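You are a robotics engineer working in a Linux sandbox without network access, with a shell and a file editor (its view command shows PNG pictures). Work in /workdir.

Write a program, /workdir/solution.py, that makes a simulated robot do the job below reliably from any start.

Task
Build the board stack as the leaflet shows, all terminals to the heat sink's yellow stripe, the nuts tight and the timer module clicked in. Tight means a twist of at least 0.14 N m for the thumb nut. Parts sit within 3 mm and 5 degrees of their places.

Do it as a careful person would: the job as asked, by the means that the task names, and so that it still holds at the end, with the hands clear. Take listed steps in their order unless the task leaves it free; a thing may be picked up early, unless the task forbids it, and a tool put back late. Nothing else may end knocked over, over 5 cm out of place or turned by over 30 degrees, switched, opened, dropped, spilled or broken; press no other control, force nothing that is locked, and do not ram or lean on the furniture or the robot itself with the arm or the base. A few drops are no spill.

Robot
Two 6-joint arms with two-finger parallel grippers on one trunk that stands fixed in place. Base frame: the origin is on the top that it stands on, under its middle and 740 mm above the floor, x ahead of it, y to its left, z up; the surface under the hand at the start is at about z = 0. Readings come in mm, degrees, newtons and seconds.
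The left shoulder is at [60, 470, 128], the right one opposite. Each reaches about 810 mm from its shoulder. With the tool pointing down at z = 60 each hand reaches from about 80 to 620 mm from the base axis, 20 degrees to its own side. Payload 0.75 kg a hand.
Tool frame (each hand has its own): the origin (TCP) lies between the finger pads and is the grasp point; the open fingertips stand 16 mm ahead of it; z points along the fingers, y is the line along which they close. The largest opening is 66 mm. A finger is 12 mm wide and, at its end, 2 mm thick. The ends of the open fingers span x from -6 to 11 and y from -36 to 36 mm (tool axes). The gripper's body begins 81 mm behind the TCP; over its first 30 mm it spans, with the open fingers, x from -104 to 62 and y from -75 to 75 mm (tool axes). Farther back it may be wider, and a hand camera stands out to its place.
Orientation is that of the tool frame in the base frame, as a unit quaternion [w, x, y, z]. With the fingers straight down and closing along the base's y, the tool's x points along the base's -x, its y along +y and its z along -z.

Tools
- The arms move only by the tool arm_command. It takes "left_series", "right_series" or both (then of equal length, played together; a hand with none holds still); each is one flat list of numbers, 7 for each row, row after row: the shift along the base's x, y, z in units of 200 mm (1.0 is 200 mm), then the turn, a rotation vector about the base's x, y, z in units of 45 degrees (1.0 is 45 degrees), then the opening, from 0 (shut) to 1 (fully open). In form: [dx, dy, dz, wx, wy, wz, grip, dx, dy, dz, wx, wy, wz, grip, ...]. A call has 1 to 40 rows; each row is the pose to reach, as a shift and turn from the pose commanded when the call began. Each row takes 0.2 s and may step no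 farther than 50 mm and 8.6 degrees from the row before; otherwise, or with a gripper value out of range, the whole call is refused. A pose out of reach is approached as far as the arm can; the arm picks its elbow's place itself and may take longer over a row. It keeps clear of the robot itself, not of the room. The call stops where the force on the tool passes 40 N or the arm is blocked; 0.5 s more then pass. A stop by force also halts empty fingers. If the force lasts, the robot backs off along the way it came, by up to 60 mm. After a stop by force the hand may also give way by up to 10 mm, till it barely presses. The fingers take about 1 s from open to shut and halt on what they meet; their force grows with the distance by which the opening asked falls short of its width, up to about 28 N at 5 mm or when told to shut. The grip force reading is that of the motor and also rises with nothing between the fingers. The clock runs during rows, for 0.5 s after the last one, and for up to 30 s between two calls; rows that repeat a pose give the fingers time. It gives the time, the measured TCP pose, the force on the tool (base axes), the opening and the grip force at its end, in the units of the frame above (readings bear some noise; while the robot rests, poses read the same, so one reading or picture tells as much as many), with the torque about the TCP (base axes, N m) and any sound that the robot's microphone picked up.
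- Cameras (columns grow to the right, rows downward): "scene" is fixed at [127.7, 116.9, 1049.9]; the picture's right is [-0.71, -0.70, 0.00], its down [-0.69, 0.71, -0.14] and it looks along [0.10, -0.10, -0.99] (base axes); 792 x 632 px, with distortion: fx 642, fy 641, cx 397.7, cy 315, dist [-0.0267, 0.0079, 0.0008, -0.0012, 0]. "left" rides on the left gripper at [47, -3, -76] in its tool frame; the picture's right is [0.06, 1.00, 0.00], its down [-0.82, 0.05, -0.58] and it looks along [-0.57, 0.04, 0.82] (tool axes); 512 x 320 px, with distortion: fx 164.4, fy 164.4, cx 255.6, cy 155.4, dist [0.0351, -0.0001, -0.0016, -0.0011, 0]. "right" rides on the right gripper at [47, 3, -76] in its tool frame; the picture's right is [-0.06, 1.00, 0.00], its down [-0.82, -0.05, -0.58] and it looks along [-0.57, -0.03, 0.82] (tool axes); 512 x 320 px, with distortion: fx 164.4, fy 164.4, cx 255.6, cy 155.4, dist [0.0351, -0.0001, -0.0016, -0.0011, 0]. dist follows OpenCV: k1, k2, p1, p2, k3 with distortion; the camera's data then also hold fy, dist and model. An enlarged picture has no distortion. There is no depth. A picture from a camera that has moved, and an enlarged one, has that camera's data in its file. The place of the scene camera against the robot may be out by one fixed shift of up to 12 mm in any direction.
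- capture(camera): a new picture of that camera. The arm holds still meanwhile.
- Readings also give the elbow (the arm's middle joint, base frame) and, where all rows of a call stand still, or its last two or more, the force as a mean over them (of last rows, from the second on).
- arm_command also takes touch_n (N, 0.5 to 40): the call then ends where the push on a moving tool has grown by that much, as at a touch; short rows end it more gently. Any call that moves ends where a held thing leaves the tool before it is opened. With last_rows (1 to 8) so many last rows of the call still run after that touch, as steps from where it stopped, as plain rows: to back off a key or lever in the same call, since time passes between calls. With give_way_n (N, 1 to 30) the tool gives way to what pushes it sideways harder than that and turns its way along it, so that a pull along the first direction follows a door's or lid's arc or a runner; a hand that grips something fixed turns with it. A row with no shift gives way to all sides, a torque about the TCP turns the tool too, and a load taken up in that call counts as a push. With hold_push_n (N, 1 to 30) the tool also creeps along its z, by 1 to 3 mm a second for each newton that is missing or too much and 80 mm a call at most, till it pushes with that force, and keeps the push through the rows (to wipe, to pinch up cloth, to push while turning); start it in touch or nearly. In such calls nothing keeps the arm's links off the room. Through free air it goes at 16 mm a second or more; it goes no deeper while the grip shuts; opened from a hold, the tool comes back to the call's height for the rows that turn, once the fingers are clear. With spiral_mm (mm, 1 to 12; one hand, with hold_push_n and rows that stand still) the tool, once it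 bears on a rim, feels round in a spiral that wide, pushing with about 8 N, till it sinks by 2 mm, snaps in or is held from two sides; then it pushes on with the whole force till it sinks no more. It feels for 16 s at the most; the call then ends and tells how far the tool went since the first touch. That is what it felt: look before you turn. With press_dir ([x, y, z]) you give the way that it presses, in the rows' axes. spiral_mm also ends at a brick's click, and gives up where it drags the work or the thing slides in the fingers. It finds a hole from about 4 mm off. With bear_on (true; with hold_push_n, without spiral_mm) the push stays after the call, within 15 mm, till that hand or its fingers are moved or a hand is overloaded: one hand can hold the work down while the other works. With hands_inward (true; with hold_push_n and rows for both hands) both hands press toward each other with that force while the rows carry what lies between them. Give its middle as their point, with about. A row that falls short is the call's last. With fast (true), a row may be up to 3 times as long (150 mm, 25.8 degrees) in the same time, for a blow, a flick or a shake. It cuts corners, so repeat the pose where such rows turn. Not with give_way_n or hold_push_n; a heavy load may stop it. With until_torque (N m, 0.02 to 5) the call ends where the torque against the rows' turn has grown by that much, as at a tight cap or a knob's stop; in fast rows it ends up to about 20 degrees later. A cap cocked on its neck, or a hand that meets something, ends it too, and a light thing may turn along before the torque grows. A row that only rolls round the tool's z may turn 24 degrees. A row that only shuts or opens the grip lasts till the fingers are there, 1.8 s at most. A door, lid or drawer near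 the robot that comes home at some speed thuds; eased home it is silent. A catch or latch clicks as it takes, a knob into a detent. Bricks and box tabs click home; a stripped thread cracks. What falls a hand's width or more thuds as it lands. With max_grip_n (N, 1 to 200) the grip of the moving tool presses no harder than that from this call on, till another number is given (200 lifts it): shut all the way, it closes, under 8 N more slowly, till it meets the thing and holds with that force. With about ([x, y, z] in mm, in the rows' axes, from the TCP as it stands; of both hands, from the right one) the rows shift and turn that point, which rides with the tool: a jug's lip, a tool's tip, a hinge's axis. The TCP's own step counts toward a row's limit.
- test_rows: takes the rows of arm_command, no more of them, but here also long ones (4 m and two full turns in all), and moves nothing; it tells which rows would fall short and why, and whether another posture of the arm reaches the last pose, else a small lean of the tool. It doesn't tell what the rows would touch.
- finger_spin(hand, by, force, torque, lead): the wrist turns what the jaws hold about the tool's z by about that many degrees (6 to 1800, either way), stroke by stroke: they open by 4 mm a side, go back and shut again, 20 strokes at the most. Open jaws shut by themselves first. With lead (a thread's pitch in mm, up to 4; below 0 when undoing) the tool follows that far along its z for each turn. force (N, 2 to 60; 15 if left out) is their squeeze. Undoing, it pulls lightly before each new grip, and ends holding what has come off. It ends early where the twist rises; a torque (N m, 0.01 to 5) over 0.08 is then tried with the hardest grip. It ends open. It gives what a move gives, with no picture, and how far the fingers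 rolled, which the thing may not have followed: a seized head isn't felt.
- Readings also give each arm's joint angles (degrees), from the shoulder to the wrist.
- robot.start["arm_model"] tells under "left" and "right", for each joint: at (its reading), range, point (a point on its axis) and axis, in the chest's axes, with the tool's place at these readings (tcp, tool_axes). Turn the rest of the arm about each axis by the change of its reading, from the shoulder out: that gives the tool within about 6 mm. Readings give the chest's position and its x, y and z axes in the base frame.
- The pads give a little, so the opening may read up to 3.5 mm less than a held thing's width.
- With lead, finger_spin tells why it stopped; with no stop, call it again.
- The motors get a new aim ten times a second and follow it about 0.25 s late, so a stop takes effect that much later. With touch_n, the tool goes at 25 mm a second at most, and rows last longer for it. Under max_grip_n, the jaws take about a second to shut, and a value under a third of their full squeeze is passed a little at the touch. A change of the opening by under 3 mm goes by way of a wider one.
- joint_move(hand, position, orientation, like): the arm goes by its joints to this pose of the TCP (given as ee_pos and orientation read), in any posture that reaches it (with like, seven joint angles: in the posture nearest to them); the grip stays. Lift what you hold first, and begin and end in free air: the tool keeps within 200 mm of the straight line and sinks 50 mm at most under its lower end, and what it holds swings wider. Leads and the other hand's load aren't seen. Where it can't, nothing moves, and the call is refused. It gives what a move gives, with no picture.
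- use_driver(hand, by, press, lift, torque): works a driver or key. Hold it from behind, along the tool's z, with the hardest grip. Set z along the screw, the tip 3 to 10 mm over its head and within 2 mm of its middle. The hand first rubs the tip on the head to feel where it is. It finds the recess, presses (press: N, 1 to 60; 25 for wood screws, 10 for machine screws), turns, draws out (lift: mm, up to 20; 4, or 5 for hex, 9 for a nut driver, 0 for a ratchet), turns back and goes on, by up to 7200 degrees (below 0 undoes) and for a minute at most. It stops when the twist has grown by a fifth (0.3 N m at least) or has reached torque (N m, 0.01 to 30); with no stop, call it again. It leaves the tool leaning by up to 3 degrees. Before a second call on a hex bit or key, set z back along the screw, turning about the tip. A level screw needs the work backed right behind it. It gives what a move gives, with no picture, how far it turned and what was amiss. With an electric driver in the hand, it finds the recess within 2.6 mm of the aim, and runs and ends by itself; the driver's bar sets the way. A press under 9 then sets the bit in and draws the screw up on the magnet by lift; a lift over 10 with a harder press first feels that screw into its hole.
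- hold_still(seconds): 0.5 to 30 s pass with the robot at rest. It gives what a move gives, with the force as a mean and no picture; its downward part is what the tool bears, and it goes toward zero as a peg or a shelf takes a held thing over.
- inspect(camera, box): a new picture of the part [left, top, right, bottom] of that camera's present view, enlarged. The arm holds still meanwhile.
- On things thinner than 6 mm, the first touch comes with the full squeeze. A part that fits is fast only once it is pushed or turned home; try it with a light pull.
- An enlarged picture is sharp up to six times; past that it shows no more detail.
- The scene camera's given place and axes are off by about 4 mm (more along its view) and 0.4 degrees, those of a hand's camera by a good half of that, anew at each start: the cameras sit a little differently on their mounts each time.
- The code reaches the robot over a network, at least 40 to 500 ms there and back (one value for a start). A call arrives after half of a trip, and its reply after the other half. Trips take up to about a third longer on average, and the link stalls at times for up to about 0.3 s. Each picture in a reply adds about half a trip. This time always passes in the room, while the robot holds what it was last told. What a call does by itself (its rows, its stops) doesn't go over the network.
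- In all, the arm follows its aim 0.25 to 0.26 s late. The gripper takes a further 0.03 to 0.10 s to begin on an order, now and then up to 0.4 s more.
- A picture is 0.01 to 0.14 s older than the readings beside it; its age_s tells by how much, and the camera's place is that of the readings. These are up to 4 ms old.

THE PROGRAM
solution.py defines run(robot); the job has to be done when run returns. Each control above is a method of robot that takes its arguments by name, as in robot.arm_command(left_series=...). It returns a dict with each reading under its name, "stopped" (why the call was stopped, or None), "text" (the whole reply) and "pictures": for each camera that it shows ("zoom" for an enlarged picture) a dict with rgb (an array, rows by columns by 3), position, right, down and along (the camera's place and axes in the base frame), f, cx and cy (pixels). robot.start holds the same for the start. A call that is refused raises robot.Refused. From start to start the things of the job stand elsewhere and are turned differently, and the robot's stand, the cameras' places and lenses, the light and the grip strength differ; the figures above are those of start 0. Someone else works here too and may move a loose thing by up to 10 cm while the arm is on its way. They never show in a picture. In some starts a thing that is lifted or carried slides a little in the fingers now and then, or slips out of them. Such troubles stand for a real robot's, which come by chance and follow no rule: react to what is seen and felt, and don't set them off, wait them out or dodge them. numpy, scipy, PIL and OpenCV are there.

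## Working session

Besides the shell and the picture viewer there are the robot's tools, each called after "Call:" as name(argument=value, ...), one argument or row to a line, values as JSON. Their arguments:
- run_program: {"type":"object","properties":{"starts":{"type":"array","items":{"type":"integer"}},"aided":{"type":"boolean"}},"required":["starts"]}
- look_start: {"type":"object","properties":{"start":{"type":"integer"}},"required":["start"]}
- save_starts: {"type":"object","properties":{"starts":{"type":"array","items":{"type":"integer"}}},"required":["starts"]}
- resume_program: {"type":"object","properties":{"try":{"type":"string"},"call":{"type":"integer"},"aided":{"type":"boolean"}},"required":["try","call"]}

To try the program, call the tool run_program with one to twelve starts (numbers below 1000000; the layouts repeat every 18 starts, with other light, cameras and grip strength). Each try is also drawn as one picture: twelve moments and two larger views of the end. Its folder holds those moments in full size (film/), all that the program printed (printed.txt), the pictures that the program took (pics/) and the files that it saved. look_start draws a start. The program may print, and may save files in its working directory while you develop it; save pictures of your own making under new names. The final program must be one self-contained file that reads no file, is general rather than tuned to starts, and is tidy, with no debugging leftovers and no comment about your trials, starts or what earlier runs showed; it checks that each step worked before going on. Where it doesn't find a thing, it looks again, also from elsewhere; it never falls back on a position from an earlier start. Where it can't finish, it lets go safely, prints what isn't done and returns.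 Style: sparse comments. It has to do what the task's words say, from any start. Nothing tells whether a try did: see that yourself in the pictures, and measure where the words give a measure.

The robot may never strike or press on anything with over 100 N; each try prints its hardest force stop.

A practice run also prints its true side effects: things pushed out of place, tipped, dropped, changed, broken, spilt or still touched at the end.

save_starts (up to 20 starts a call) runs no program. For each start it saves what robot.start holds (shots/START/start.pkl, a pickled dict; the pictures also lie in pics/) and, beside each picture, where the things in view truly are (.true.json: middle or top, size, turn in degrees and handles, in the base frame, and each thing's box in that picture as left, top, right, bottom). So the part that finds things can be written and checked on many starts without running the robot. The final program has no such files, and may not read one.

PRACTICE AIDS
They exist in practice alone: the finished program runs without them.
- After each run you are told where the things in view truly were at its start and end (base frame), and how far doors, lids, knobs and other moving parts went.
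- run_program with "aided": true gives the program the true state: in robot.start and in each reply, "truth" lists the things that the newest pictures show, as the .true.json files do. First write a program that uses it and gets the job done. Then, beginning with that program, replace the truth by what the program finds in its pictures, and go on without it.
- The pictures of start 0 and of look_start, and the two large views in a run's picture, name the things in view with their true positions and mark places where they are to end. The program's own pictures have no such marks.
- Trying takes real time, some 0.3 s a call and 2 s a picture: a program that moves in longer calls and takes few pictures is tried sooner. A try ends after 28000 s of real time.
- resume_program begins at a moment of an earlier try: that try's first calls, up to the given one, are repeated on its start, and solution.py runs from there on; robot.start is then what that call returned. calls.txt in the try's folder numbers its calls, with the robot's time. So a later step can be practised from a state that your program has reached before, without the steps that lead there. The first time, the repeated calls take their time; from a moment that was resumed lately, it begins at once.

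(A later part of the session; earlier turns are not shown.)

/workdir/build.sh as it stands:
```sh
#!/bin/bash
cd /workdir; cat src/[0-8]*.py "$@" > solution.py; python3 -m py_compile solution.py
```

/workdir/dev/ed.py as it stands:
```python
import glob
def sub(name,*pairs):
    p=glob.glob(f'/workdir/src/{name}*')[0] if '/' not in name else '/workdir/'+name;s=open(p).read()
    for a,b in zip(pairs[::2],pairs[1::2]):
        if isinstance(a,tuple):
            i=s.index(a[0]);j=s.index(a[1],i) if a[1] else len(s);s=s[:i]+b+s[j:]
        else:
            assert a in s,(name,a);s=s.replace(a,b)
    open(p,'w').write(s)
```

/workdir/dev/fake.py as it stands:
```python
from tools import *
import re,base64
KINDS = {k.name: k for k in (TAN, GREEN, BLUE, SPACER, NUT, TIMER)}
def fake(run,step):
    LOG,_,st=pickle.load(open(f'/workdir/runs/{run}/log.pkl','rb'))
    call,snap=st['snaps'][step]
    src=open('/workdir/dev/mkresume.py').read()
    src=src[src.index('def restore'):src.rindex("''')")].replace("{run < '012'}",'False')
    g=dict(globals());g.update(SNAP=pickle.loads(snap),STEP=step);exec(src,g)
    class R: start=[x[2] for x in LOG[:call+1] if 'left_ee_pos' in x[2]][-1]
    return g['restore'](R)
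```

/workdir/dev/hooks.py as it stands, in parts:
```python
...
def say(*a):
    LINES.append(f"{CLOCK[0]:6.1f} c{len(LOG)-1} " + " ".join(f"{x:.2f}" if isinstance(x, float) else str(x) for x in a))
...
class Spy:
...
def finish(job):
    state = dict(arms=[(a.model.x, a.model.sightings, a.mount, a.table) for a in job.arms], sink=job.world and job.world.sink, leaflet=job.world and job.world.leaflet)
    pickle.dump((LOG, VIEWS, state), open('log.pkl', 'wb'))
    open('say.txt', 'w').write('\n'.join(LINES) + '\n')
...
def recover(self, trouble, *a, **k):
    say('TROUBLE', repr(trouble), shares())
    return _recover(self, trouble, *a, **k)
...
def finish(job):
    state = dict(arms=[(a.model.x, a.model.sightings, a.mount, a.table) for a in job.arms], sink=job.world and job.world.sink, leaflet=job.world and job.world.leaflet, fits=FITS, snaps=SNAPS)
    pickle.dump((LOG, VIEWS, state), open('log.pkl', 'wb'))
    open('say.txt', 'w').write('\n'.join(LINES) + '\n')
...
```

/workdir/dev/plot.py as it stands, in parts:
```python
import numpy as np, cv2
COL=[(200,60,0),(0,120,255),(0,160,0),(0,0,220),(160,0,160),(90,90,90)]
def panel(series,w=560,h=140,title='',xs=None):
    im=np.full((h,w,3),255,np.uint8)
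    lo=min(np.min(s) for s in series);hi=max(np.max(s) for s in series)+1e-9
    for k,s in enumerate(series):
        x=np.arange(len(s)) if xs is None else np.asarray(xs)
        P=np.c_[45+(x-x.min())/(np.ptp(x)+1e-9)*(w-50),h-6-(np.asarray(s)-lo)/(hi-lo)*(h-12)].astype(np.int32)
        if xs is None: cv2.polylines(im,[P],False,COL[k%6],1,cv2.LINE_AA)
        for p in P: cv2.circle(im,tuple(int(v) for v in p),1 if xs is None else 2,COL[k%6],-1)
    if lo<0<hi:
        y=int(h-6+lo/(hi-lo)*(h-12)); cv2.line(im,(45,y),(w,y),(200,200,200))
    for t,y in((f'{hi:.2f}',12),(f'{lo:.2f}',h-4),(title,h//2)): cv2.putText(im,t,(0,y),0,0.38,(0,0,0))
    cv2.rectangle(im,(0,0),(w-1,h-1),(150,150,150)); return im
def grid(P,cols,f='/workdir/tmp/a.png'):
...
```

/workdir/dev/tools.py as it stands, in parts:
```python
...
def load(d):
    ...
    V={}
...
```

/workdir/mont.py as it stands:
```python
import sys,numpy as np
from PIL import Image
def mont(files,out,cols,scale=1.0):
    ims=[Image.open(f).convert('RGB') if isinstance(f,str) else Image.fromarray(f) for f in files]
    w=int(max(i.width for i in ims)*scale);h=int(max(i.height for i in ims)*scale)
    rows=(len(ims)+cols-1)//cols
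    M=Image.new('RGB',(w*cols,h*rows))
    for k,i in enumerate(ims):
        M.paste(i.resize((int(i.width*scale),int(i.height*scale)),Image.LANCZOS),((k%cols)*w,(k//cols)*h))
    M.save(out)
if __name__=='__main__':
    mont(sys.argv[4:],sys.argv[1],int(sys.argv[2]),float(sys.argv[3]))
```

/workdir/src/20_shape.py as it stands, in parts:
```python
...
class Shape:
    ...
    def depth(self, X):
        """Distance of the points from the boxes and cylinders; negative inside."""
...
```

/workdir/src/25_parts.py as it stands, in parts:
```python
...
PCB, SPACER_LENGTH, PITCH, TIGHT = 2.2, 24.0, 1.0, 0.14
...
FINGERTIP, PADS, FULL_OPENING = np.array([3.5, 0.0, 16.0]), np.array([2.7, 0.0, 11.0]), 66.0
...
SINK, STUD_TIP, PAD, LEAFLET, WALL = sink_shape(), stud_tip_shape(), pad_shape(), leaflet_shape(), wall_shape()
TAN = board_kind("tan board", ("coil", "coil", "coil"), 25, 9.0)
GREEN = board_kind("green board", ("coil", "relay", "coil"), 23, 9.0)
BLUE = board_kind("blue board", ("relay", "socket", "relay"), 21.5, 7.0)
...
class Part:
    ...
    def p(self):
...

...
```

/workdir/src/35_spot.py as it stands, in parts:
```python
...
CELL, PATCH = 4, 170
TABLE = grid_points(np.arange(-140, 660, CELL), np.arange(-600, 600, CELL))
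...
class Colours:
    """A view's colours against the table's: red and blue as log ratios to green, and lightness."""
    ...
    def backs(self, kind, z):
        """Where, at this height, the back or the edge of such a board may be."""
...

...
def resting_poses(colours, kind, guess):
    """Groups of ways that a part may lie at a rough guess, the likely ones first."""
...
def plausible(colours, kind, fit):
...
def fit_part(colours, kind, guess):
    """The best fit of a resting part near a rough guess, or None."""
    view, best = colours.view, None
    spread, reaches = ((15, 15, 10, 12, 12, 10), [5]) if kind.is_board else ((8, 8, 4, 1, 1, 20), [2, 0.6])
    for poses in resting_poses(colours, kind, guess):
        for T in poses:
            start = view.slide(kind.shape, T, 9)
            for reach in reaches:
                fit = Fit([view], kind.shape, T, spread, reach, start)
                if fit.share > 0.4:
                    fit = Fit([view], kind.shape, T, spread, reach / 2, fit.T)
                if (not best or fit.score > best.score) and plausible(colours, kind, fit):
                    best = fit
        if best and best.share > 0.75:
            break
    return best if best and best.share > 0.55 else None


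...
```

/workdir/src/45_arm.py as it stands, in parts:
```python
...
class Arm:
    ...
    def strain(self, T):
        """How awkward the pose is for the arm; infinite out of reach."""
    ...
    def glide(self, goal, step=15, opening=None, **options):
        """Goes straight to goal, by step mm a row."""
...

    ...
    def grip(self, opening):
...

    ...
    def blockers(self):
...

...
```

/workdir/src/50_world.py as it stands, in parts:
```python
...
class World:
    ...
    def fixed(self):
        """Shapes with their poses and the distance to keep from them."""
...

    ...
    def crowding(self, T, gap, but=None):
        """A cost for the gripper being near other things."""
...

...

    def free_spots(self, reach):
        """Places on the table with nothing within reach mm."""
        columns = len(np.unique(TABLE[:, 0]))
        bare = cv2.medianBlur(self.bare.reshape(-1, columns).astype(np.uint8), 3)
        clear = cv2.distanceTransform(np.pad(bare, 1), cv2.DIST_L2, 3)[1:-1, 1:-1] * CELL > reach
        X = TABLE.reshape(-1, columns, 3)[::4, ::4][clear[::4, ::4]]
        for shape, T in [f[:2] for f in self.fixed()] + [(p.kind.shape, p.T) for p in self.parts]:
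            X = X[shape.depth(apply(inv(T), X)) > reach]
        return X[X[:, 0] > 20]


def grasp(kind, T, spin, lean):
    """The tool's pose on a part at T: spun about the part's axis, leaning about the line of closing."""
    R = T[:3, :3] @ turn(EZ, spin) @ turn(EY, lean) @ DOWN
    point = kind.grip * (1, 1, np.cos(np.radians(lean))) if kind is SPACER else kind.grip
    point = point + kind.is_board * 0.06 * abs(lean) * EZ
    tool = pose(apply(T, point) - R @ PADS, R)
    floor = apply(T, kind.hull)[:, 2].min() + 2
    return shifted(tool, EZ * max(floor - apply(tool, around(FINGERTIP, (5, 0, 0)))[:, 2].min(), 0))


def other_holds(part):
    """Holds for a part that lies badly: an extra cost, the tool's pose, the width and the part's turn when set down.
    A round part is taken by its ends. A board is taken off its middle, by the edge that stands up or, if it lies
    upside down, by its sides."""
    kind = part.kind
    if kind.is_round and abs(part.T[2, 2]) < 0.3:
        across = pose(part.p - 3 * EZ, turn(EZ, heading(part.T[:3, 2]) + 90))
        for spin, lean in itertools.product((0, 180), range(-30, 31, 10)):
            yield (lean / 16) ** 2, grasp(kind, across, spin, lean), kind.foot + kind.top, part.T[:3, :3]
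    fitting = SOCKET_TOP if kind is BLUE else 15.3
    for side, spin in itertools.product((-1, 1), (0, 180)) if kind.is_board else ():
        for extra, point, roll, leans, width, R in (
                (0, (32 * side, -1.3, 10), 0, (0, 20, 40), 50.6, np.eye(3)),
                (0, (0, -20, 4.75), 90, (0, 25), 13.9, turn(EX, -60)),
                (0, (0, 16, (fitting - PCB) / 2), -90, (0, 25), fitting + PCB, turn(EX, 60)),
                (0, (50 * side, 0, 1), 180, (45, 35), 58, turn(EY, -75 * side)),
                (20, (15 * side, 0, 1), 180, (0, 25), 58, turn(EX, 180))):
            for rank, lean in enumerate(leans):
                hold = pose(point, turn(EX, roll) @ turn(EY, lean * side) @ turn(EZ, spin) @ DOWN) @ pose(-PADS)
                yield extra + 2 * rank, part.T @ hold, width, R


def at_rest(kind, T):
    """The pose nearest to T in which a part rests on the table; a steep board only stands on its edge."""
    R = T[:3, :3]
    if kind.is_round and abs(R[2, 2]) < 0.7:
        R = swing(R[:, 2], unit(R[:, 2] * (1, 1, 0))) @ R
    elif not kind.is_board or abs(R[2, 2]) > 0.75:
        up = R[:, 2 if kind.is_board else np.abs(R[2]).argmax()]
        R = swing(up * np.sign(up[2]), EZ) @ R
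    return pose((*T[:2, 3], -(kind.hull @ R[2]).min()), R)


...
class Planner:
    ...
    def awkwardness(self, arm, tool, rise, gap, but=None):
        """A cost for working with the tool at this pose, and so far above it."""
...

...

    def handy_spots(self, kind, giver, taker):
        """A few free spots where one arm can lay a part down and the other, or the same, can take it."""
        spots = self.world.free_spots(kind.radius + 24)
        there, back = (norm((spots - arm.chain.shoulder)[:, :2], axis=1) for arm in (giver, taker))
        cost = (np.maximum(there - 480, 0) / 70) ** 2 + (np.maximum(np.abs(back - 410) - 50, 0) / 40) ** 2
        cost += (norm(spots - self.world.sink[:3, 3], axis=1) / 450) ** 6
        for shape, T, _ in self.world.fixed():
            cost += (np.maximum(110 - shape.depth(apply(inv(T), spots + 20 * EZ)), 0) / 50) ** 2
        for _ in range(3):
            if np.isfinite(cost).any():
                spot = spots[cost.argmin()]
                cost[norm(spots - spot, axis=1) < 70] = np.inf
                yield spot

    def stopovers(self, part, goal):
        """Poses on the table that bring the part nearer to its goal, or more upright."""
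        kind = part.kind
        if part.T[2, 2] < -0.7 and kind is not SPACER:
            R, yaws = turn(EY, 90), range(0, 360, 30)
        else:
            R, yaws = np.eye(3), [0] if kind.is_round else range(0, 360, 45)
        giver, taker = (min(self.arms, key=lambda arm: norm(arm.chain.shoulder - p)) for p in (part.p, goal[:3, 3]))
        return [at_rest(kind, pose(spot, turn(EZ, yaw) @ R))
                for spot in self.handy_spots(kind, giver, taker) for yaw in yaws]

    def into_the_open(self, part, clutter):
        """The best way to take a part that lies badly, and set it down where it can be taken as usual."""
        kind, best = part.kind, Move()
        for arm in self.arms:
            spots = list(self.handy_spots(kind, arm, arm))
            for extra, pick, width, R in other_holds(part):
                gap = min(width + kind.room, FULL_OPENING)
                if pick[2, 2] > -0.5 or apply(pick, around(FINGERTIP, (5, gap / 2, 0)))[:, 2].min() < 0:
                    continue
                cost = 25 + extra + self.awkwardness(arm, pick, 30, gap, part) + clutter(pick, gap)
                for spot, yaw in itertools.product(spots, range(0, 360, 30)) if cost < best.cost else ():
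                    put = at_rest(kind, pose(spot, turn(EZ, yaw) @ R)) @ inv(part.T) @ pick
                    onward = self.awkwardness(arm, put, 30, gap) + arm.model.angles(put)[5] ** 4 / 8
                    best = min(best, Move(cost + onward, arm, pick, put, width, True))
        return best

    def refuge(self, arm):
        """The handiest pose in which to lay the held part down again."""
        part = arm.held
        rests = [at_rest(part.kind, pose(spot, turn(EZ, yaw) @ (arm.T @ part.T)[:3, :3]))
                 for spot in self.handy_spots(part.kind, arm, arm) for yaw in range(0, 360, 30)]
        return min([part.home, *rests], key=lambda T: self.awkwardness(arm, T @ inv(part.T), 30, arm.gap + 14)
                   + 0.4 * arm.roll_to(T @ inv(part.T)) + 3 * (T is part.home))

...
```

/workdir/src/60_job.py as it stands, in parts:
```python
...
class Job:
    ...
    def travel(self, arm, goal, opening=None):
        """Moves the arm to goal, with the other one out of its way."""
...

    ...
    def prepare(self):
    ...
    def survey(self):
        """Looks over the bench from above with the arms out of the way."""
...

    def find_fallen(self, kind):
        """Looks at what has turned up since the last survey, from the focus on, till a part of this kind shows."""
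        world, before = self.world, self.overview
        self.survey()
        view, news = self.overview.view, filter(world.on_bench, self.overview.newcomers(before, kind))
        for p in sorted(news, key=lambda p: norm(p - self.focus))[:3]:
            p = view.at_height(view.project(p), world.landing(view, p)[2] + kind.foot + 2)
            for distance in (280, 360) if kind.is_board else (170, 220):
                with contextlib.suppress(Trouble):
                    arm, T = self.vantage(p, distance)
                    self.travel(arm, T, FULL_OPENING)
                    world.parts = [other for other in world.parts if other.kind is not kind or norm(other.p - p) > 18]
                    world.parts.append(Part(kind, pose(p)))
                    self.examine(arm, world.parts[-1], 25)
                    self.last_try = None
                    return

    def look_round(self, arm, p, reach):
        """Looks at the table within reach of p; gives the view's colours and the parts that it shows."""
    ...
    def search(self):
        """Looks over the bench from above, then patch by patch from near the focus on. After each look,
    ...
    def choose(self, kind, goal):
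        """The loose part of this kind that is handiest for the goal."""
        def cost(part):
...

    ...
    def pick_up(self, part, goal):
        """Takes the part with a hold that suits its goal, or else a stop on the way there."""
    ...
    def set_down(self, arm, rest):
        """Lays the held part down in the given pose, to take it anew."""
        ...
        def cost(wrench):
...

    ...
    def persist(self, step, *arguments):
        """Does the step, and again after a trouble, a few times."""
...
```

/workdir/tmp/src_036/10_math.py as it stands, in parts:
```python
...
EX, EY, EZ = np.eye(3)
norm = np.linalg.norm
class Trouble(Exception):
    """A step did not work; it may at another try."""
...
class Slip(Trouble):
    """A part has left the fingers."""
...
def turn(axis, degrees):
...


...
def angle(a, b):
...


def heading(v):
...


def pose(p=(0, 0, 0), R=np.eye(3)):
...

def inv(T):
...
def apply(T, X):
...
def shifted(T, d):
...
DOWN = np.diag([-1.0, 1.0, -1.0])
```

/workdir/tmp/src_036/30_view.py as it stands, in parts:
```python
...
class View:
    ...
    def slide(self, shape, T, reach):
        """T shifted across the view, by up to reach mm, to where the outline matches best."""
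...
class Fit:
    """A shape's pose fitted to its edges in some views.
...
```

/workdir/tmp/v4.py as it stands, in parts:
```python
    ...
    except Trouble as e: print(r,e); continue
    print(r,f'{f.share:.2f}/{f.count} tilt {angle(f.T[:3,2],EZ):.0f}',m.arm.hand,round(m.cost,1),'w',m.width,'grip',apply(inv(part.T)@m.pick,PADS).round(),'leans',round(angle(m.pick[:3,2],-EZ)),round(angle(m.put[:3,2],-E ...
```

View /workdir/tmp/a.png

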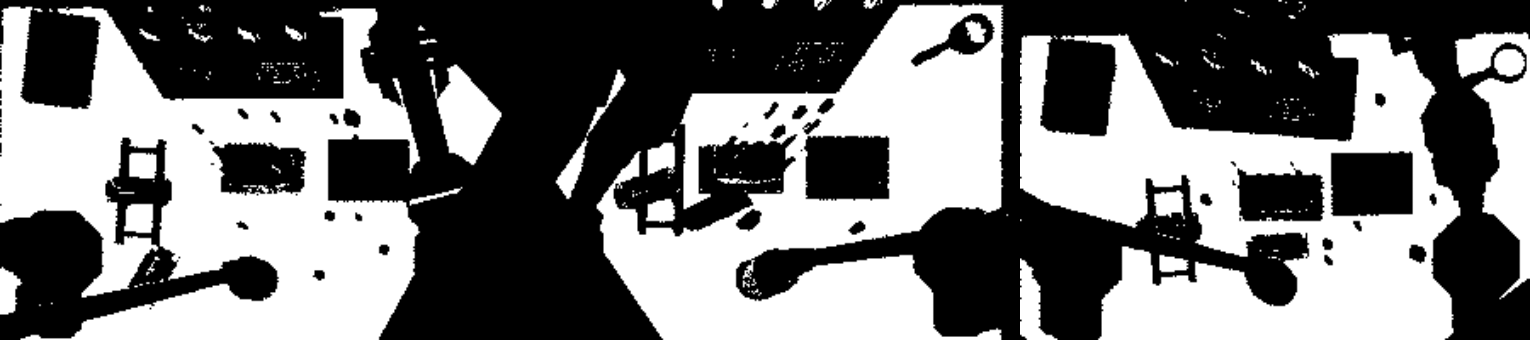

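```bash
cd /workdir && cat > tmp/e.py <<'E'
import sys; sys.path.insert(0,'dev')
from ed import sub
sub('50', ('    def free_spots', '''

def grasp'''), '''    def free_spots(self, kind, yaws):
        """Spots on the table with room for such a part, and for each at which of the yaws there is."""
        half, reach = (38, 55) if kind.is_board else (0, kind.radius + 24)
        X = TABLE.reshape(-1, len(np.unique(TABLE[:, 0])), 3)
        bare = cv2.medianBlur(self.bare.reshape(X.shape[:2]).astype(np.uint8), 3)
        clear = (cv2.distanceTransform(np.pad(bare, 1), cv2.DIST_L2, 3)[1:-1, 1:-1] * CELL > reach) & (X[..., 0] > 20)
        for shape, T in [f[:2] for f in self.fixed()] + [(p.kind.shape, p.T) for p in self.parts]:
            clear[clear] = shape.depth(apply(inv(T), X[clear])) > reach
        ends = np.round([turn(EZ, yaw)[1::-1, 0] * half / CELL for yaw in yaws]).astype(int)
        free = np.dstack([clear & np.roll(clear, end, (0, 1)) & np.roll(clear, -end, (0, 1)) for end in ends])[::4, ::4]
        return X[::4, ::4][free.any(2)], free[free.any(2)]
''',
('    def handy_spots', '        there, back = '), '''    def handy_places(self, kind, giver, taker, step=30):
        """Free places, turned by steps, where one arm can lay a part down and the other, or the same, can take it."""
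        yaws = np.arange(0, 360, step)
        spots, free = self.world.free_spots(kind, yaws)
''',
'''        cost += (norm(spots - self.world.sink[:3, 3], axis=1) / 450) ** 6
''', '''        cost += (norm(spots - self.world.sink[:3, 3], axis=1) / 450) ** 6 - 2 * free.mean(1)
''',
'''        for _ in range(3):
            if np.isfinite(cost).any():
                spot = spots[cost.argmin()]
                cost[norm(spots - spot, axis=1) < 70] = np.inf
                yield spot
''', '''        for _ in range(5 if kind.is_board else 3):
            if np.isfinite(cost).any():
                best = cost.argmin()
                cost[norm(spots - spots[best], axis=1) < 70] = np.inf
                yield from (pose(spots[best], turn(EZ, yaw)) for yaw in yaws[free[best]])
''',
'''            R, yaws = turn(EY, 90), range(0, 360, 30)
        else:
            R, yaws = np.eye(3), [0] if kind.is_round else range(0, 360, 45)
''', '''            R, step = turn(EY, 90), 30
        else:
            R, step = np.eye(3), 360 if kind.is_round else 45
''',
'''        return [at_rest(kind, pose(spot, turn(EZ, yaw) @ R))
                for spot in self.handy_spots(kind, giver, taker) for yaw in yaws]
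''', '''        return [at_rest(kind, place @ pose(R=R)) for place in self.handy_places(kind, giver, taker, step)]
''',
'''            spots = list(self.handy_spots(kind, arm, arm))
            for extra, pick, width, R in''', '''            places = list(self.handy_places(kind, arm, arm))
            for extra, pick, width, rest in''',
'''                for spot, yaw in itertools.product(spots, range(0, 360, 30)) if cost < best.cost else ():
                    put = at_rest(kind, pose(spot, turn(EZ, yaw) @ R)) @ inv(part.T) @ pick
''', '''                for place in places if cost < best.cost else ():
                    put = at_rest(kind, place @ rest) @ inv(part.T) @ pick
''',
'''        rests = [at_rest(part.kind, pose(spot, turn(EZ, yaw) @ (arm.T @ part.T)[:3, :3]))
                 for spot in self.handy_spots(part.kind, arm, arm) for yaw in range(0, 360, 30)]
''', '''        R = (arm.T @ part.T)[:3, :3]
        tilted = pose(R=turn(EZ, -heading(R[:, 0])) @ R)
        rests = [at_rest(part.kind, place @ tilted) for place in self.handy_places(part.kind, arm, arm)]
''',
'''the width and the part's turn when set down.''', '''the width, and the part's pose at its new place.''',
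'''kind.foot + kind.top, part.T[:3, :3]''', '''kind.foot + kind.top, shifted(part.T, -part.p)''',
('''        for extra, point, roll, leans, width, R in (''', '''

def at_rest'''), '''        for extra, point, rolls, leans, width, rest in (
                (0, (32 * side, -1.3, 10), (0, 12, -12), (0, 25), 50.6, pose()),
                (0, (0, -20, 4.75), [90], (0, 25), 13.9, pose(14 * EY, turn(EX, -60))),
                (0, (0, 16, (fitting - PCB) / 2), [-90], (0, 25), fitting + PCB, pose(-14 * EY, turn(EX, 60))),
                (0, (50 * side, 0, 1), [180], (45, 35), 58, pose(-52 * side * EX, turn(EY, -75 * side))),
                (20, (15 * side, 0, 1), [180], (0, 25), 58, pose(R=turn(EX, 180)))):
            for rank, (roll, lean) in enumerate(itertools.product(rolls, leans)):
                hold = pose(point, turn(EX, roll) @ turn(EY, lean * side) @ turn(EZ, spin) @ DOWN) @ pose(-PADS)
                yield extra + 2 * rank, part.T @ hold, width, rest
''')
E
python3 tmp/e.py; ./build.sh; python3 dev/lint.py
sed -i 's/,len(w.free_spots(101))//; s/^    v=V\[c\]; /    sc=[x[2] for x in LOG[:c] if x[0]=="capture"][-1]; job.robot=type("R",(),{"capture":staticmethod(lambda camera: sc)}); w.take_in(job.scene_view()); v=V[c]; /' tmp/v4.py; python3 tmp/v4.py
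```

```text
unused globals ['run']
unused attrs ['__lt__']
unknown attrs ['FIRM', 'LIGHT', 'LOOSE', 'REACH']
long lines 1
035_start84 0.73/107 tilt 88 right 25.2 w 13.9 grip [  0. -20.   5.] leans 3 30 [  72. -183.   55.] [ 64.  44.  62.   3.  78. 151.] [101.  22. 106. -21.  75.  50.] 2.6 0.1
035_start87 0.96/153 tilt 176 left 27.5 w 58 grip [50. -0.  1.] leans 49 60 [341. 529. 120.] [ -94.   18.  133.   97.   36. -139.] [-13.  26. 102.  41.  98.  36.] 1.4 0.2
035_start91 1.00/143 tilt 171 left 45.0 w 58 grip [15. -0.  1.] leans 9 0 [ 36. 228.  26.] [-70.  24. 104. -13.  51.   1.] [-95.   6. 126.  -2.  46.  -6.] 1.4 0.1
035_start83 0.96/156 tilt 175 right 30.3 w 58 grip [-50.   0.   1.] leans 40 70 [ 340. -459.  118.] [ 39.  39.  90.  47.  22. -70.] [-30.  31. 101.  48.  99.  38.] 1.4 0.1
035_start95 0.76/158 tilt 52 left 25.5 w 13.9 grip [ -0. -20.   5.] leans 38 30 [407. 395.  55.] [-75.  34.  80.  40.  63.  -5.] [-26.  30.  94.  27.  73. -38.] 1.7 0.2
035_start94 the green board cannot be reached
```

```bash
cd /workdir && sed -i 's/^    print(r,\[len(w.free.*/    print(r,[[(p[:2,3].tolist()) for p in job.planner.handy_places(kind,a,a,90)] for a in job.arms])/; s/^cs=.*/cs=(("035_start94",5,161,GREEN,(75,-10,4.2)),)/' tmp/v5.py && python3 tmp/v5.py; cat > tmp/v3.py <<'E'
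import sys,time,json
sys.path.insert(0,'dev')
from tools import *
LOG,V,st=load('035_start84'); kind=TAN
v=V[50]; v.blockers.append((SINK,st['sink'],0.5)); col=Colours(v,v.m['table'])
print([heading(b[:3,0]) for b in col.backs(kind,44)])
sp=(15,15,10,12,12,10)
for g in resting_poses(col,kind,pose((272.9,-17.4,28.2))):
    out=[]
    for T in g:
        f=Fit([v],kind.shape,T,sp,5,v.slide(kind.shape,T,9)); f=Fit([v],kind.shape,T,sp,2.5,f.T)
        out.append((round(f.score),round(f.share,2),f.count,round(angle(f.T[:3,2],EZ)),f.T[:3,3].round().tolist(),bool(plausible(col,kind,f)),T[2,3].round()))
    print(len(g),sorted(out)[::-1][:3])
E
python3 tmp/v3.py
```

```text
035_start94 [[[372.0, 328.0], [372.0, 328.0], [308.0, 296.0], [308.0, 296.0], [276.0, 392.0], [276.0, 392.0], [276.0, 472.0], [276.0, 472.0]], [[292.0, 280.0], [292.0, 280.0], [244.0, 360.0], [244.0, 360.0], [356.0, 328.0], [356.0, 328.0], [276.0, 424.0], [276.0, 424.0], [244.0, 488.0], [244.0, 488.0]]]
   left 41.5 0.1 50.6 32.0 12 [15.0, 19.0, 186.0, -6.0, 397.0, 85.0]
   left 45.4 2.2 50.6 -32.0 27 [8.0, 22.0, 201.0, -4.0, 407.0, 56.0, 68.0]
   left 55.1 2.1 50.6 -32.0 27 [5.0, 23.0, 200.0, -6.0, 407.0, 57.0]
   left 97.8 0.1 50.6 -32.0 12 [-0.0, 22.0, 195.0, -12.0, 402.0, 85.0]
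   left 102.1 0.0 50.6 32.0 0 [24.0, 31.0, 207.0, -13.0, 418.0, 87.0]
   right 28.6 2.6 50.6 32.0 25 [10.0, 24.0, 197.0, -3.0, 415.0, 70.0]
   right 41.4 0.0 50.6 32.0 12 [15.0, 19.0, 186.0, -6.0, 397.0, 85.0]
   right 51.9 2.4 50.6 32.0 25 [10.0, 25.0, 198.0, -7.0, 415.0, 57.0]
   right 54.4 0.0 50.6 32.0 12 [19.0, 19.0, 186.0, -8.0, 398.0, 85.0]
   right 59.3 1.2 50.6 32.0 28 [-8.0, 13.0, 175.0, 3.0, 397.0, 66.0]
[np.float64(90.57701003551483)]
10 [(0, 0.1, 18, 5, [272.0, -28.0, 12.0], False, np.float64(11.0)), (0, 0.1, 15, 14, [286.0, -29.0, 12.0], False, np.float64(11.0)), (0, 0.09, 13, 0, [283.0, -28.0, 12.0], False, np.float64(16.0))]
10 [(0, 0.1, 13, 13, [285.0, -26.0, 10.0], False, np.float64(11.0)), (0, 0.09, 12, 17, [285.0, -25.0, 11.0], False, np.float64(11.0)), (0, 0.06, 8, 3, [285.0, -28.0, 16.0], False, np.float64(16.0))]
10 [(0, 0.11, 13, 19, [270.0, -24.0, 9.0], False, np.float64(11.0)), (0, 0.08, 13, 14, [286.0, -24.0, 12.0], False, np.float64(11.0)), (0, 0.07, 12, 6, [273.0, -23.0, 13.0], False, np.float64(11.0))]
40 [(48, 0.92, 67, 106, [263.0, -48.0, 27.0], False, np.float64(28.0)), (45, 0.92, 61, 74, [261.0, -48.0, 27.0], False, np.float64(28.0)), (31, 0.73, 107, 88, [267.0, -38.0, 34.0], True, np.float64(28.0))]
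8 [(4, 0.64, 25, 97, [264.0, -4.0, -9.0], False, np.float64(-11.0)), (2, 0.56, 23, 100, [261.0, -2.0, -2.0], False, np.float64(-4.0)), (1, 0.5, 20, 100, [261.0, -12.0, 2.0], False, np.float64(5.0))]
8 [(2, 0.55, 26, 99, [262.0, -3.0, 17.0], False, np.float64(17.0)), (2, 0.52, 23, 100, [262.0, -1.0, 13.0], False, np.float64(15.0)), (1, 0.49, 24, 100, [262.0, 0.0, 17.0], False, np.float64(14.0))]
8 [(7, 0.65, 36, 99, [262.0, 2.0, 30.0], False, np.float64(28.0)), (5, 0.64, 32, 99, [263.0, 6.0, 28.0], False, np.float64(26.0)), (5, 0.64, 32, 99, [262.0, 2.0, 30.0], False, np.float64(27.0))]
8 [(4, 0.52, 53, 95, [265.0, 4.0, 43.0], False, np.float64(43.0)), (3, 0.51, 51, 96, [265.0, 2.0, 43.0], False, np.float64(43.0)), (3, 0.51, 45, 93, [265.0, -0.0, 43.0], False, np.float64(44.0))]
8 [(11, 0.7, 43, 86, [262.0, -32.0, 9.0], False, np.float64(7.0)), (10, 0.76, 29, 82, [264.0, -32.0, 3.0], False, np.float64(5.0)), (8, 0.69, 37, 85, [263.0, -36.0, 10.0], False, np.float64(10.0))]
8 [(9, 0.71, 34, 90, [263.0, -30.0, 17.0], False, np.float64(17.0)), (5, 0.62, 32, 89, [263.0, -27.0, 17.0], False, np.float64(14.0)), (5, 0.62, 31, 89, [263.0, -28.0, 12.0], False, np.float64(10.0))]
```

```bash
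cd /workdir && cat > tmp/e.py <<'E'
import sys; sys.path.insert(0,'dev')
from ed import sub
sub('35', 'start = view.slide(kind.shape, T, 9)', 'start = view.slide(kind.shape, T, 22 if kind.is_board and T[2, 2] < 0.7 else 9)')
sub('50', ('''        for extra, point, rolls, leans, width, rest in (''', '''

def at_rest'''), '''        for extra, point, roll, leans, width, rest in (
                (0, (32 * side, -1.3, 10), 0, (0, 20, 35), 50.6, pose()),
                (0, (0, -20, 4.75), 90, (0, 25), 13.9, pose(14 * EY, turn(EX, -60))),
                (0, (0, 16, (fitting - PCB) / 2), -90, (0, 25), fitting + PCB, pose(-14 * EY, turn(EX, 60))),
                (0, (50 * side, 0, 1), 180, (45, 35), 58, pose(-52 * side * EX, turn(EY, -75 * side))),
                (20, (15 * side, 0, 1), 180, (0, 25), 58, pose(R=turn(EX, 180)))):
            for rank, lean in enumerate(leans):
                hold = pose(point, turn(EX, roll) @ turn(EY, lean * side) @ turn(EZ, spin) @ DOWN) @ pose(-PADS)
                yield extra + 2 * rank, part.T @ hold, width, rest
''',
('''    """Holds for a part that lies badly''', '''    kind = part.kind
    if kind.is_round and abs(part.T[2, 2]) < 0.3'''), '''    """Holds for a part that lies badly: an extra cost, the tool's pose, the width, and the part's pose
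    at its new place. A round part is taken by its ends. A board is taken off its middle, by the edge
    that stands up or, if it lies upside down, by its sides."""
''')
sub('60', '''        self.survey()
        view, news =''', '''        self.survey()
        for arm in self.arms if kind.is_board else ():
            self.look_round(arm, arm.T[:3, 3] * (1, 1, 0) + 80 * EX, 200)
        view, news =''')
E
python3 tmp/e.py; ./build.sh; python3 dev/lint.py; python3 tmp/v4.py; ls tmp/sets | head -30; ls tmp/*.py dev
cat > dev/sab2.py <<'E'
def upset(job, kind, rng, mode):
    """takes the board, rolls it over a free place and lets it fall"""
    goal = job.world.sink @ pose((0, 0, 34.2))
    job.searching = job.search(); job.survey()
    def take():
        part = job.choose(kind, goal); part.tries += 1
        while True:
            move = job.pick_up(part, goal)
            if not move.stopover: return move
            job.set_down(move.arm, at_rest(kind, move.put @ part.T))
    return take, goal
def run(robot):
    import traceback
    job = Job(Spy(robot))
    try:
        try:
            job.prepare()
            rng = np.random.default_rng(int(abs(job.world.sink[0, 3]) * 1000))
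            kind = (TAN, GREEN, BLUE)[rng.integers(3)]
            take, goal = upset(job, kind, rng, 0)
            left = [2]
            def step():
                move = take(); arm = move.arm
                say('GOT', kind.name)
                if not left[0]: return
                left[0] -= 1
                roll = rng.choice([-1, 1]) * rng.uniform(80, 100)
                tools = [shifted(p, rng.uniform(85, 95) * EZ) @ pose(R=turn(EX, roll)) @ inv(arm.held.T) for p in job.planner.handy_places(kind, arm, arm)]
                tool = min(tools, key=lambda T: arm.strain(T) + job.world.crowding(T, 60) / 5)
                say('SABOTAGE', kind.name, float(roll), float(arm.strain(tool)), float(job.world.crowding(tool, 60)))
                job.travel(arm, shifted(tool, 15 * EZ))
                arm.grip(66); arm.glide(shifted(arm.T, -60 * arm.T[:3, 2] + 30 * EZ), 30)
                arm.grip(0)
            job.persist(step)
            say('DONE all')
        except (Trouble, Lost) as e:
            say('FAILED', repr(e)); print('FAILED', repr(e))
    except Exception as e:
        say(traceback.format_exc()[-1200:])
        print(repr(e))
    finally:
        finish(job)
E
```

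```text
unused globals ['run']
unused attrs ['__lt__']
unknown attrs ['FIRM', 'LIGHT', 'LOOSE', 'REACH']
long lines 0
035_start84 0.92/114 tilt 105 right 26.5 w 13.9 grip [ -0. -20.   5.] leans 15 30 [133. 108.  55.] [ 59.  51.  49.  14.  90. 146.] [75. 49. 60. 28. 53. 30.] 1.3 0.1
035_start87 0.96/153 tilt 176 left 27.5 w 58 grip [50.  0.  1.] leans 49 60 [341. 529. 120.] [ -94.   18.  133.   97.   36. -139.] [-13.  26. 102.  41.  98.  36.] 1.9 0.2
035_start91 1.00/143 tilt 171 left 45.0 w 58 grip [15. -0.  1.] leans 9 0 [ 36. 228.  26.] [-70.  24. 104. -13.  51.   1.] [-95.   6. 126.  -2.  46.  -6.] 1.6 0.1
035_start83 0.96/155 tilt 175 right 30.3 w 58 grip [-50.   0.   1.] leans 39 70 [ 340. -459.  118.] [ 39.  39.  90.  47.  22. -70.] [-30.  31. 101.  48.  99.  38.] 1.9 0.1
035_start95 0.75/157 tilt 52 left 25.5 w 13.9 grip [ -0. -20.   5.] leans 38 30 [407. 395.  55.] [-75.  34.  80.  40.  63.  -5.] [-26.  30.  94.  27.  73. -38.] 3.2 0.2
035_start94 0.85/222 tilt 0 left 75.4 w 50.6 grip [32. -1. 10.] leans 20 20 [294. 538.  22.] [-86.  65.  34.  -5.  99.  -1.] [ 22.  20. 113.  -8.  64.  -7.] 1.8 0.5
025_start18.pkl
025_start19.pkl
025_start21.pkl
025_start22.pkl
025_start24.pkl
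025_start25.pkl
025_start26.pkl
025_start29.pkl
025_start31.pkl
025_start32.pkl
025_start33.pkl
025_start35.pkl
026_start17.pkl
026_start21.pkl
026_start22.pkl
026_start23.pkl
026_start25.pkl
026_start27.pkl
026_start28.pkl
026_start30.pkl
026_start31.pkl
026_start33.pkl
026_start34.pkl
026_start35.pkl
028_start21.pkl
028_start22.pkl
028_start23.pkl
028_start28.pkl
028_start31.pkl
028_start35.pkl
tmp/an.py
tmp/an2.py
tmp/an3.py
tmp/bd.py
tmp/bd2.py
tmp/c1.py
tmp/c2.py
tmp/c3.py
tmp/c4.py
tmp/c5.py
tmp/c6.py
tmp/cf.py
tmp/col.py
tmp/col2.py
tmp/det.py
tmp/det2.py
tmp/df.py
tmp/dyn.py
tmp/e.py
tmp/e1.py
tmp/e2.py
tmp/e3.py
tmp/ends.py
tmp/ex.py
tmp/ex2.py
tmp/ex3.py
tmp/fg.py
tmp/fg2.py
tmp/fg3.py
tmp/fg4.py
tmp/fr.py
tmp/fr2.py
tmp/held.py
tmp/hs.py
tmp/kin.py
tmp/kin2.py
tmp/kp.py
tmp/late.py
tmp/map.py
tmp/ns.py
tmp/pp.py
tmp/pp2.py
tmp/pp3.py
tmp/pr.py
tmp/pr2.py
tmp/pr3.py
tmp/pr4.py
tmp/prof.py
tmp/sag.py
tmp/sag2.py
tmp/snap.py
tmp/solution_036.py
tmp/sp.py
tmp/st.py
tmp/stud.py
tmp/t.py
tmp/t1.py
tmp/t10.py
tmp/t2.py
tmp/t3.py
tmp/t4.py
tmp/t5.py
tmp/t6.py
tmp/t7.py
tmp/t8.py
tmp/t9.py
tmp/tim.py
tmp/tm.py
tmp/tq.py
tmp/tq2.py
tmp/tr.py
tmp/v.py
tmp/v1.py
tmp/v2.py
tmp/v3.py
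tmp/v4.py
tmp/v5.py
tmp/van.py
tmp/w.py

dev:
base.py
digest.py
ed.py
exp1.py
exp2.py
exp3.py
exp4.py
exp5.py
exp6.py
fake.py
hooks.py
l.sh
lint.py
mkfingers.py
mkresume.py
mkset.py
moved.py
nuts.py
plot.py
rows.py
sab.py
show.py
tools.py
world.py
```

```bash
cd /workdir && cat > dev/sab2.py <<'E'
def run(robot):
    import traceback
    job = Job(Spy(robot))
    try:
        try:
            job.prepare()
            rng = np.random.default_rng(int(abs(job.world.sink[0, 3]) * 1000))
            kind = (TAN, GREEN, BLUE)[rng.integers(3)]
            goal = job.world.sink @ pose((0, 0, 34.2))
            job.searching = job.search(); job.survey()
            def take(once=False):
                part = job.choose(kind, goal); part.tries += 1
                for _ in range(4):
                    move = job.pick_up(part, goal)
                    if not move.stopover or once and move.width < 30: return move
                    job.set_down(move.arm, at_rest(kind, move.put @ part.T))
                raise Trouble('loop')
            def forget(arm):
                job.world.parts = [p for p in job.world.parts if p.kind is not kind]
                job.recover(Slip(kind))
            arm = job.persist(take).arm
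            tools = [job.world.sink @ pose((0, 0, 88), turn(EX, roll) @ turn(EZ, flip)) @ inv(arm.held.T) for flip in [rng.choice([0, 180])] for roll in (58, -58)]
            tool = min(tools, key=lambda T: arm.strain(T) + job.world.crowding(T, 60) / 5)
            say('SABOTAGE studs', kind.name, float(arm.strain(tool)), float(job.world.crowding(tool, 60)))
            job.travel(arm, shifted(tool, 45 * EZ)); arm.glide(tool, 8)
            arm.held = None; arm.grip(66); arm.glide(shifted(arm.T, -30 * arm.T[:3, 2]), 10); arm.glide(shifted(arm.T, 60 * EZ), 10)
            forget(arm)
            for roll in (103, 135)[:1 + (rng.random() < 0.6)]:
                move = job.persist(take, True); arm = move.arm
                if move.width > 30: break
                side = np.sign(arm.held.grip[1])
                rests = [pose((*p[:2, 3], -(kind.hull * (1, 1, 0) @ turn(EX, side * roll)[2]).min() + 4 * (roll > 110)), p[:3, :3] @ turn(EX, side * roll)) for p in job.planner.handy_places(kind, arm, arm)]
                rest = min(rests, key=lambda T: job.planner.awkwardness(arm, T @ inv(arm.held.T), 30, 66) + 3 * rng.random())
                say('SABOTAGE set', roll, side)
                tool = rest @ inv(arm.held.T)
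                job.travel(arm, shifted(tool, 30 * EZ)); arm.glide(tool, 6); arm.held = None
                arm.grip(66); arm.glide(shifted(arm.T, -40 * arm.T[:3, 2] * (1, 1, 1 if roll < 110 else 0)), 6); arm.glide(shifted(arm.T, 50 * EZ))
                forget(arm)
            else:
                job.persist(take)
            say('DONE all')
        except (Trouble, Lost) as e:
            say('FAILED', repr(e)); print('FAILED', repr(e))
    except Exception as e:
        say(traceback.format_exc()[-1200:])
        print(repr(e))
    finally:
        finish(job)
E
./build.sh dev/hooks.py dev/sab2.py
```

```text
(no output)
```

Call:
run_program(
  starts=[0,2,3,5],
  aided=true,
)

```text
start 0: the program ran to its end; ended at 328 s after 210 calls; force stops 0; side effects: none; picture: runs/037_start0/film.png
truly, at the start (base frame, mm): stacking board middle [469.0, 210.0, 9.0], turned 67.0 degrees; stacking board middle [200.0, 294.0, 18.0], turned -139.0 degrees; stacking board middle [341.0, 395.0, 23.0], turned -82.0 degrees; spacer middle [476.0, 83.0, 12.0], turned 100.0 degrees; spacer middle [402.0, -106.0, 18.0], turned -164.0 degrees; spacer middle [448.0, -39.0, 12.0], turned 73.0 degrees; spacer middle [412.0, -40.0, 12.0], turned -56.0 degrees; spacer middle [235.0, 135.0, 12.0], turned -120.0 degrees; spacer middle [297.0, -331.0, 12.0], turned 4.0 degrees; spacer middle [480.0, -120.0, 12.0], turned -28.0 degrees; spacer middle [465.0, 37.0, 12.0], turned -177.0 degrees; thumb nut middle [260.0, -68.0, 7.0], turned 131.0 degrees; thumb nut middle [223.0, -265.0, 7.0], turned 155.0 degrees; thumb nut middle [319.0, -278.0, 7.0], turned -76.0 degrees; thumb nut middle [256.0, 86.0, 7.0], turned 101.0 degrees; timer module middle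 [255.0, 181.0, 14.0], turned 4.0 degrees
truly, at the end (base frame, mm): stacking board middle [469.0, 210.0, 9.0], turned 67.0 degrees; stacking board middle [350.0, 89.0, 49.0], turned -90.0 degrees; stacking board middle [341.0, 395.0, 23.0], turned -82.0 degrees; spacer middle [476.0, 83.0, 12.0], turned 100.0 degrees; spacer middle [402.0, -106.0, 18.0], turned -164.0 degrees; spacer middle [448.0, -39.0, 12.0], turned 73.0 degrees; spacer middle [412.0, -40.0, 12.0], turned -56.0 degrees; spacer middle [235.0, 135.0, 12.0], turned -120.0 degrees; spacer middle [297.0, -331.0, 12.0], turned 4.0 degrees; spacer middle [480.0, -120.0, 12.0], turned -28.0 degrees; spacer middle [465.0, 37.0, 12.0], turned -177.0 degrees; thumb nut middle [260.0, -68.0, 7.0], turned 131.0 degrees; thumb nut middle [223.0, -265.0, 7.0], turned 155.0 degrees; thumb nut middle [319.0, -278.0, 7.0], turned -76.0 degrees; thumb nut middle [256.0, 86.0, 7.0], turned 101.0 degrees; timer module middle [255.0, 181.0, 14.0], turned 4.0 degrees
FAILED Lost('no green board was found')

start 2: the program ran to its end; ended at 409 s after 227 calls; force stops 0; side effects: none; picture: runs/037_start2/film.png
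truly, at the start (base frame, mm): stacking board middle [140.0, 253.0, 18.0], turned 15.0 degrees; stacking board middle [172.0, 89.0, 9.0], turned -179.0 degrees; stacking board middle [325.0, 349.0, 18.0], turned -37.0 degrees; spacer middle [447.0, -83.0, 12.0], turned 163.0 degrees; spacer middle [216.0, -215.0, 12.0], turned -119.0 degrees; spacer middle [258.0, -234.0, 12.0], turned 130.0 degrees; spacer middle [422.0, -225.0, 18.0], turned 23.0 degrees; spacer middle [242.0, -165.0, 12.0], turned -156.0 degrees; spacer middle [456.0, -379.0, 6.0], turned -11.0 degrees; spacer middle [500.0, -244.0, 6.0], turned 86.0 degrees; spacer middle [446.0, -24.0, 12.0], turned -158.0 degrees; thumb nut middle [444.0, 15.0, 7.0], turned -139.0 degrees; thumb nut middle [344.0, 132.0, 7.0], turned 75.0 degrees; thumb nut middle [308.0, -420.0, 7.0], turned -3.0 degrees; thumb nut middle [270.0, -73.0, 7.0], turned 61.0 degrees; timer module middle [116.0, -220.0, 14.0], turned -11.0 degrees
truly, at the end (base frame, mm): stacking board middle [350.0, -10.0, 50.0], turned 90.0 degrees; stacking board middle [172.0, 89.0, 9.0], turned -179.0 degrees; stacking board middle [325.0, 349.0, 18.0], turned -37.0 degrees; spacer middle [447.0, -83.0, 12.0], turned 163.0 degrees; spacer middle [216.0, -215.0, 12.0], turned -119.0 degrees; spacer middle [258.0, -234.0, 12.0], turned 130.0 degrees; spacer middle [422.0, -225.0, 18.0], turned 23.0 degrees; spacer middle [242.0, -165.0, 12.0], turned -156.0 degrees; spacer middle [456.0, -379.0, 6.0], turned -11.0 degrees; spacer middle [500.0, -244.0, 6.0], turned 86.0 degrees; spacer middle [446.0, -24.0, 12.0], turned -158.0 degrees; thumb nut middle [444.0, 15.0, 7.0], turned -139.0 degrees; thumb nut middle [344.0, 132.0, 7.0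], turned 75.0 degrees; thumb nut middle [308.0, -420.0, 7.0], turned -3.0 degrees; thumb nut middle [270.0, -73.0, 7.0], turned 61.0 degrees; timer module middle [116.0, -220.0, 14.0], turned -11.0 degrees
FAILED Lost('no tan board was found')

start 3: the program ran to its end; ended at 241 s after 135 calls; force stops 0; side effects: stack blue is still touched; picture: runs/037_start3/film.png
truly, at the start (base frame, mm): stacking board middle [242.0, 296.0, 21.0], turned -161.0 degrees; stacking board middle [21.0, 256.0, 18.0], turned 169.0 degrees; stacking board middle [35.0, 126.0, 9.0], turned -9.0 degrees; spacer middle [106.0, 45.0, 12.0], turned -77.0 degrees; spacer middle [272.0, -306.0, 18.0], turned -128.0 degrees; spacer middle [-75.0, -162.0, 12.0], turned -9.0 degrees; spacer middle [330.0, -408.0, 12.0], turned 95.0 degrees; spacer middle [472.0, -217.0, 12.0], turned -177.0 degrees; spacer middle [319.0, -47.0, 12.0], turned -15.0 degrees; spacer middle [419.0, -284.0, 12.0], turned 180.0 degrees; spacer middle [371.0, -324.0, 12.0], turned -176.0 degrees; thumb nut middle [17.0, -201.0, 7.0], turned -57.0 degrees; thumb nut middle [345.0, -164.0, 7.0], turned -106.0 degrees; thumb nut middle [234.0, -153.0, 7.0], turned 92.0 degrees; thumb nut middle [131.0, -128.0, 7.0], turned -123.0 degrees; timer module middle [313.0, 16.0, 14.0], turned 121.0 degrees
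truly, at the end (base frame, mm): stacking board middle [242.0, 296.0, 21.0], turned -161.0 degrees; stacking board middle [21.0, 256.0, 18.0], turned 169.0 degrees; stacking board middle [494.0, -307.0, 49.0], turned -101.0 degrees; spacer middle [106.0, 45.0, 12.0], turned -77.0 degrees; spacer middle [272.0, -306.0, 18.0], turned -128.0 degrees; spacer middle [-75.0, -162.0, 12.0], turned -9.0 degrees; spacer middle [330.0, -408.0, 12.0], turned 95.0 degrees; spacer middle [472.0, -217.0, 12.0], turned -177.0 degrees; spacer middle [319.0, -47.0, 12.0], turned -15.0 degrees; spacer middle [419.0, -284.0, 12.0], turned 180.0 degrees; spacer middle [371.0, -324.0, 12.0], turned -176.0 degrees; thumb nut middle [17.0, -201.0, 7.0], turned -57.0 degrees; thumb nut middle [345.0, -164.0, 7.0], turned -106.0 degrees; thumb nut middle [234.0, -153.0, 7.0], turned 92.0 degrees; thumb nut middle [131.0, -128.0, 7.0], turned -123.0 degrees; timer module middle [313.0, 16.0, 14.0], turned 121.0 degrees

start 5: the program ran to its end; ended at 348 s after 153 calls; force stops 0; side effects: stack blue is still touched; picture: runs/037_start5/film.png
truly, at the start (base frame, mm): stacking board middle [382.0, 298.0, 19.0], turned 4.0 degrees; stacking board middle [82.0, 279.0, 18.0], turned 174.0 degrees; stacking board middle [252.0, 265.0, 23.0], turned -104.0 degrees; spacer middle [147.0, -358.0, 12.0], turned -112.0 degrees; spacer middle [269.0, -103.0, 6.0], turned 1.0 degrees; spacer middle [413.0, -72.0, 12.0], turned -35.0 degrees; spacer middle [113.0, -142.0, 12.0], turned -137.0 degrees; spacer middle [393.0, 11.0, 12.0], turned -5.0 degrees; spacer middle [402.0, 163.0, 12.0], turned 164.0 degrees; spacer middle [420.0, 109.0, 12.0], turned 104.0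 degrees; spacer middle [272.0, -175.0, 18.0], turned -130.0 degrees; thumb nut middle [462.0, -224.0, 7.0], turned 121.0 degrees; thumb nut middle [198.0, -164.0, 7.0], turned 109.0 degrees; thumb nut middle [180.0, -241.0, 7.0], turned -38.0 degrees; thumb nut middle [187.0, -89.0, 7.0], turned -28.0 degrees; timer module middle [341.0, -340.0, 14.0], turned 118.0 degrees
truly, at the end (base frame, mm): stacking board middle [382.0, 298.0, 19.0], turned 4.0 degrees; stacking board middle [82.0, 279.0, 18.0], turned 174.0 degrees; stacking board middle [67.0, -215.0, 56.0], turned -53.0 degrees; spacer middle [147.0, -358.0, 12.0], turned -112.0 degrees; spacer middle [269.0, -103.0, 6.0], turned 1.0 degrees; spacer middle [413.0, -72.0, 12.0], turned -35.0 degrees; spacer middle [113.0, -142.0, 12.0], turned -137.0 degrees; spacer middle [393.0, 11.0, 12.0], turned -5.0 degrees; spacer middle [402.0, 163.0, 12.0], turned 164.0 degrees; spacer middle [420.0, 109.0, 12.0], turned 104.0 degrees; spacer middle [272.0, -175.0, 18.0], turned -130.0 degrees; thumb nut middle [462.0, -224.0, 7.0], turned 121.0 degrees; thumb nut middle [198.0, -164.0, 7.0], turned 109.0 degrees; thumb nut middle [180.0, -241.0, 7.0], turned -38.0 degrees; thumb nut middle [187.0, -89.0, 7.0], turned -28.0 degrees; timer module middle [341.0, -340.0, 14.0], turned 118.0 degrees
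```

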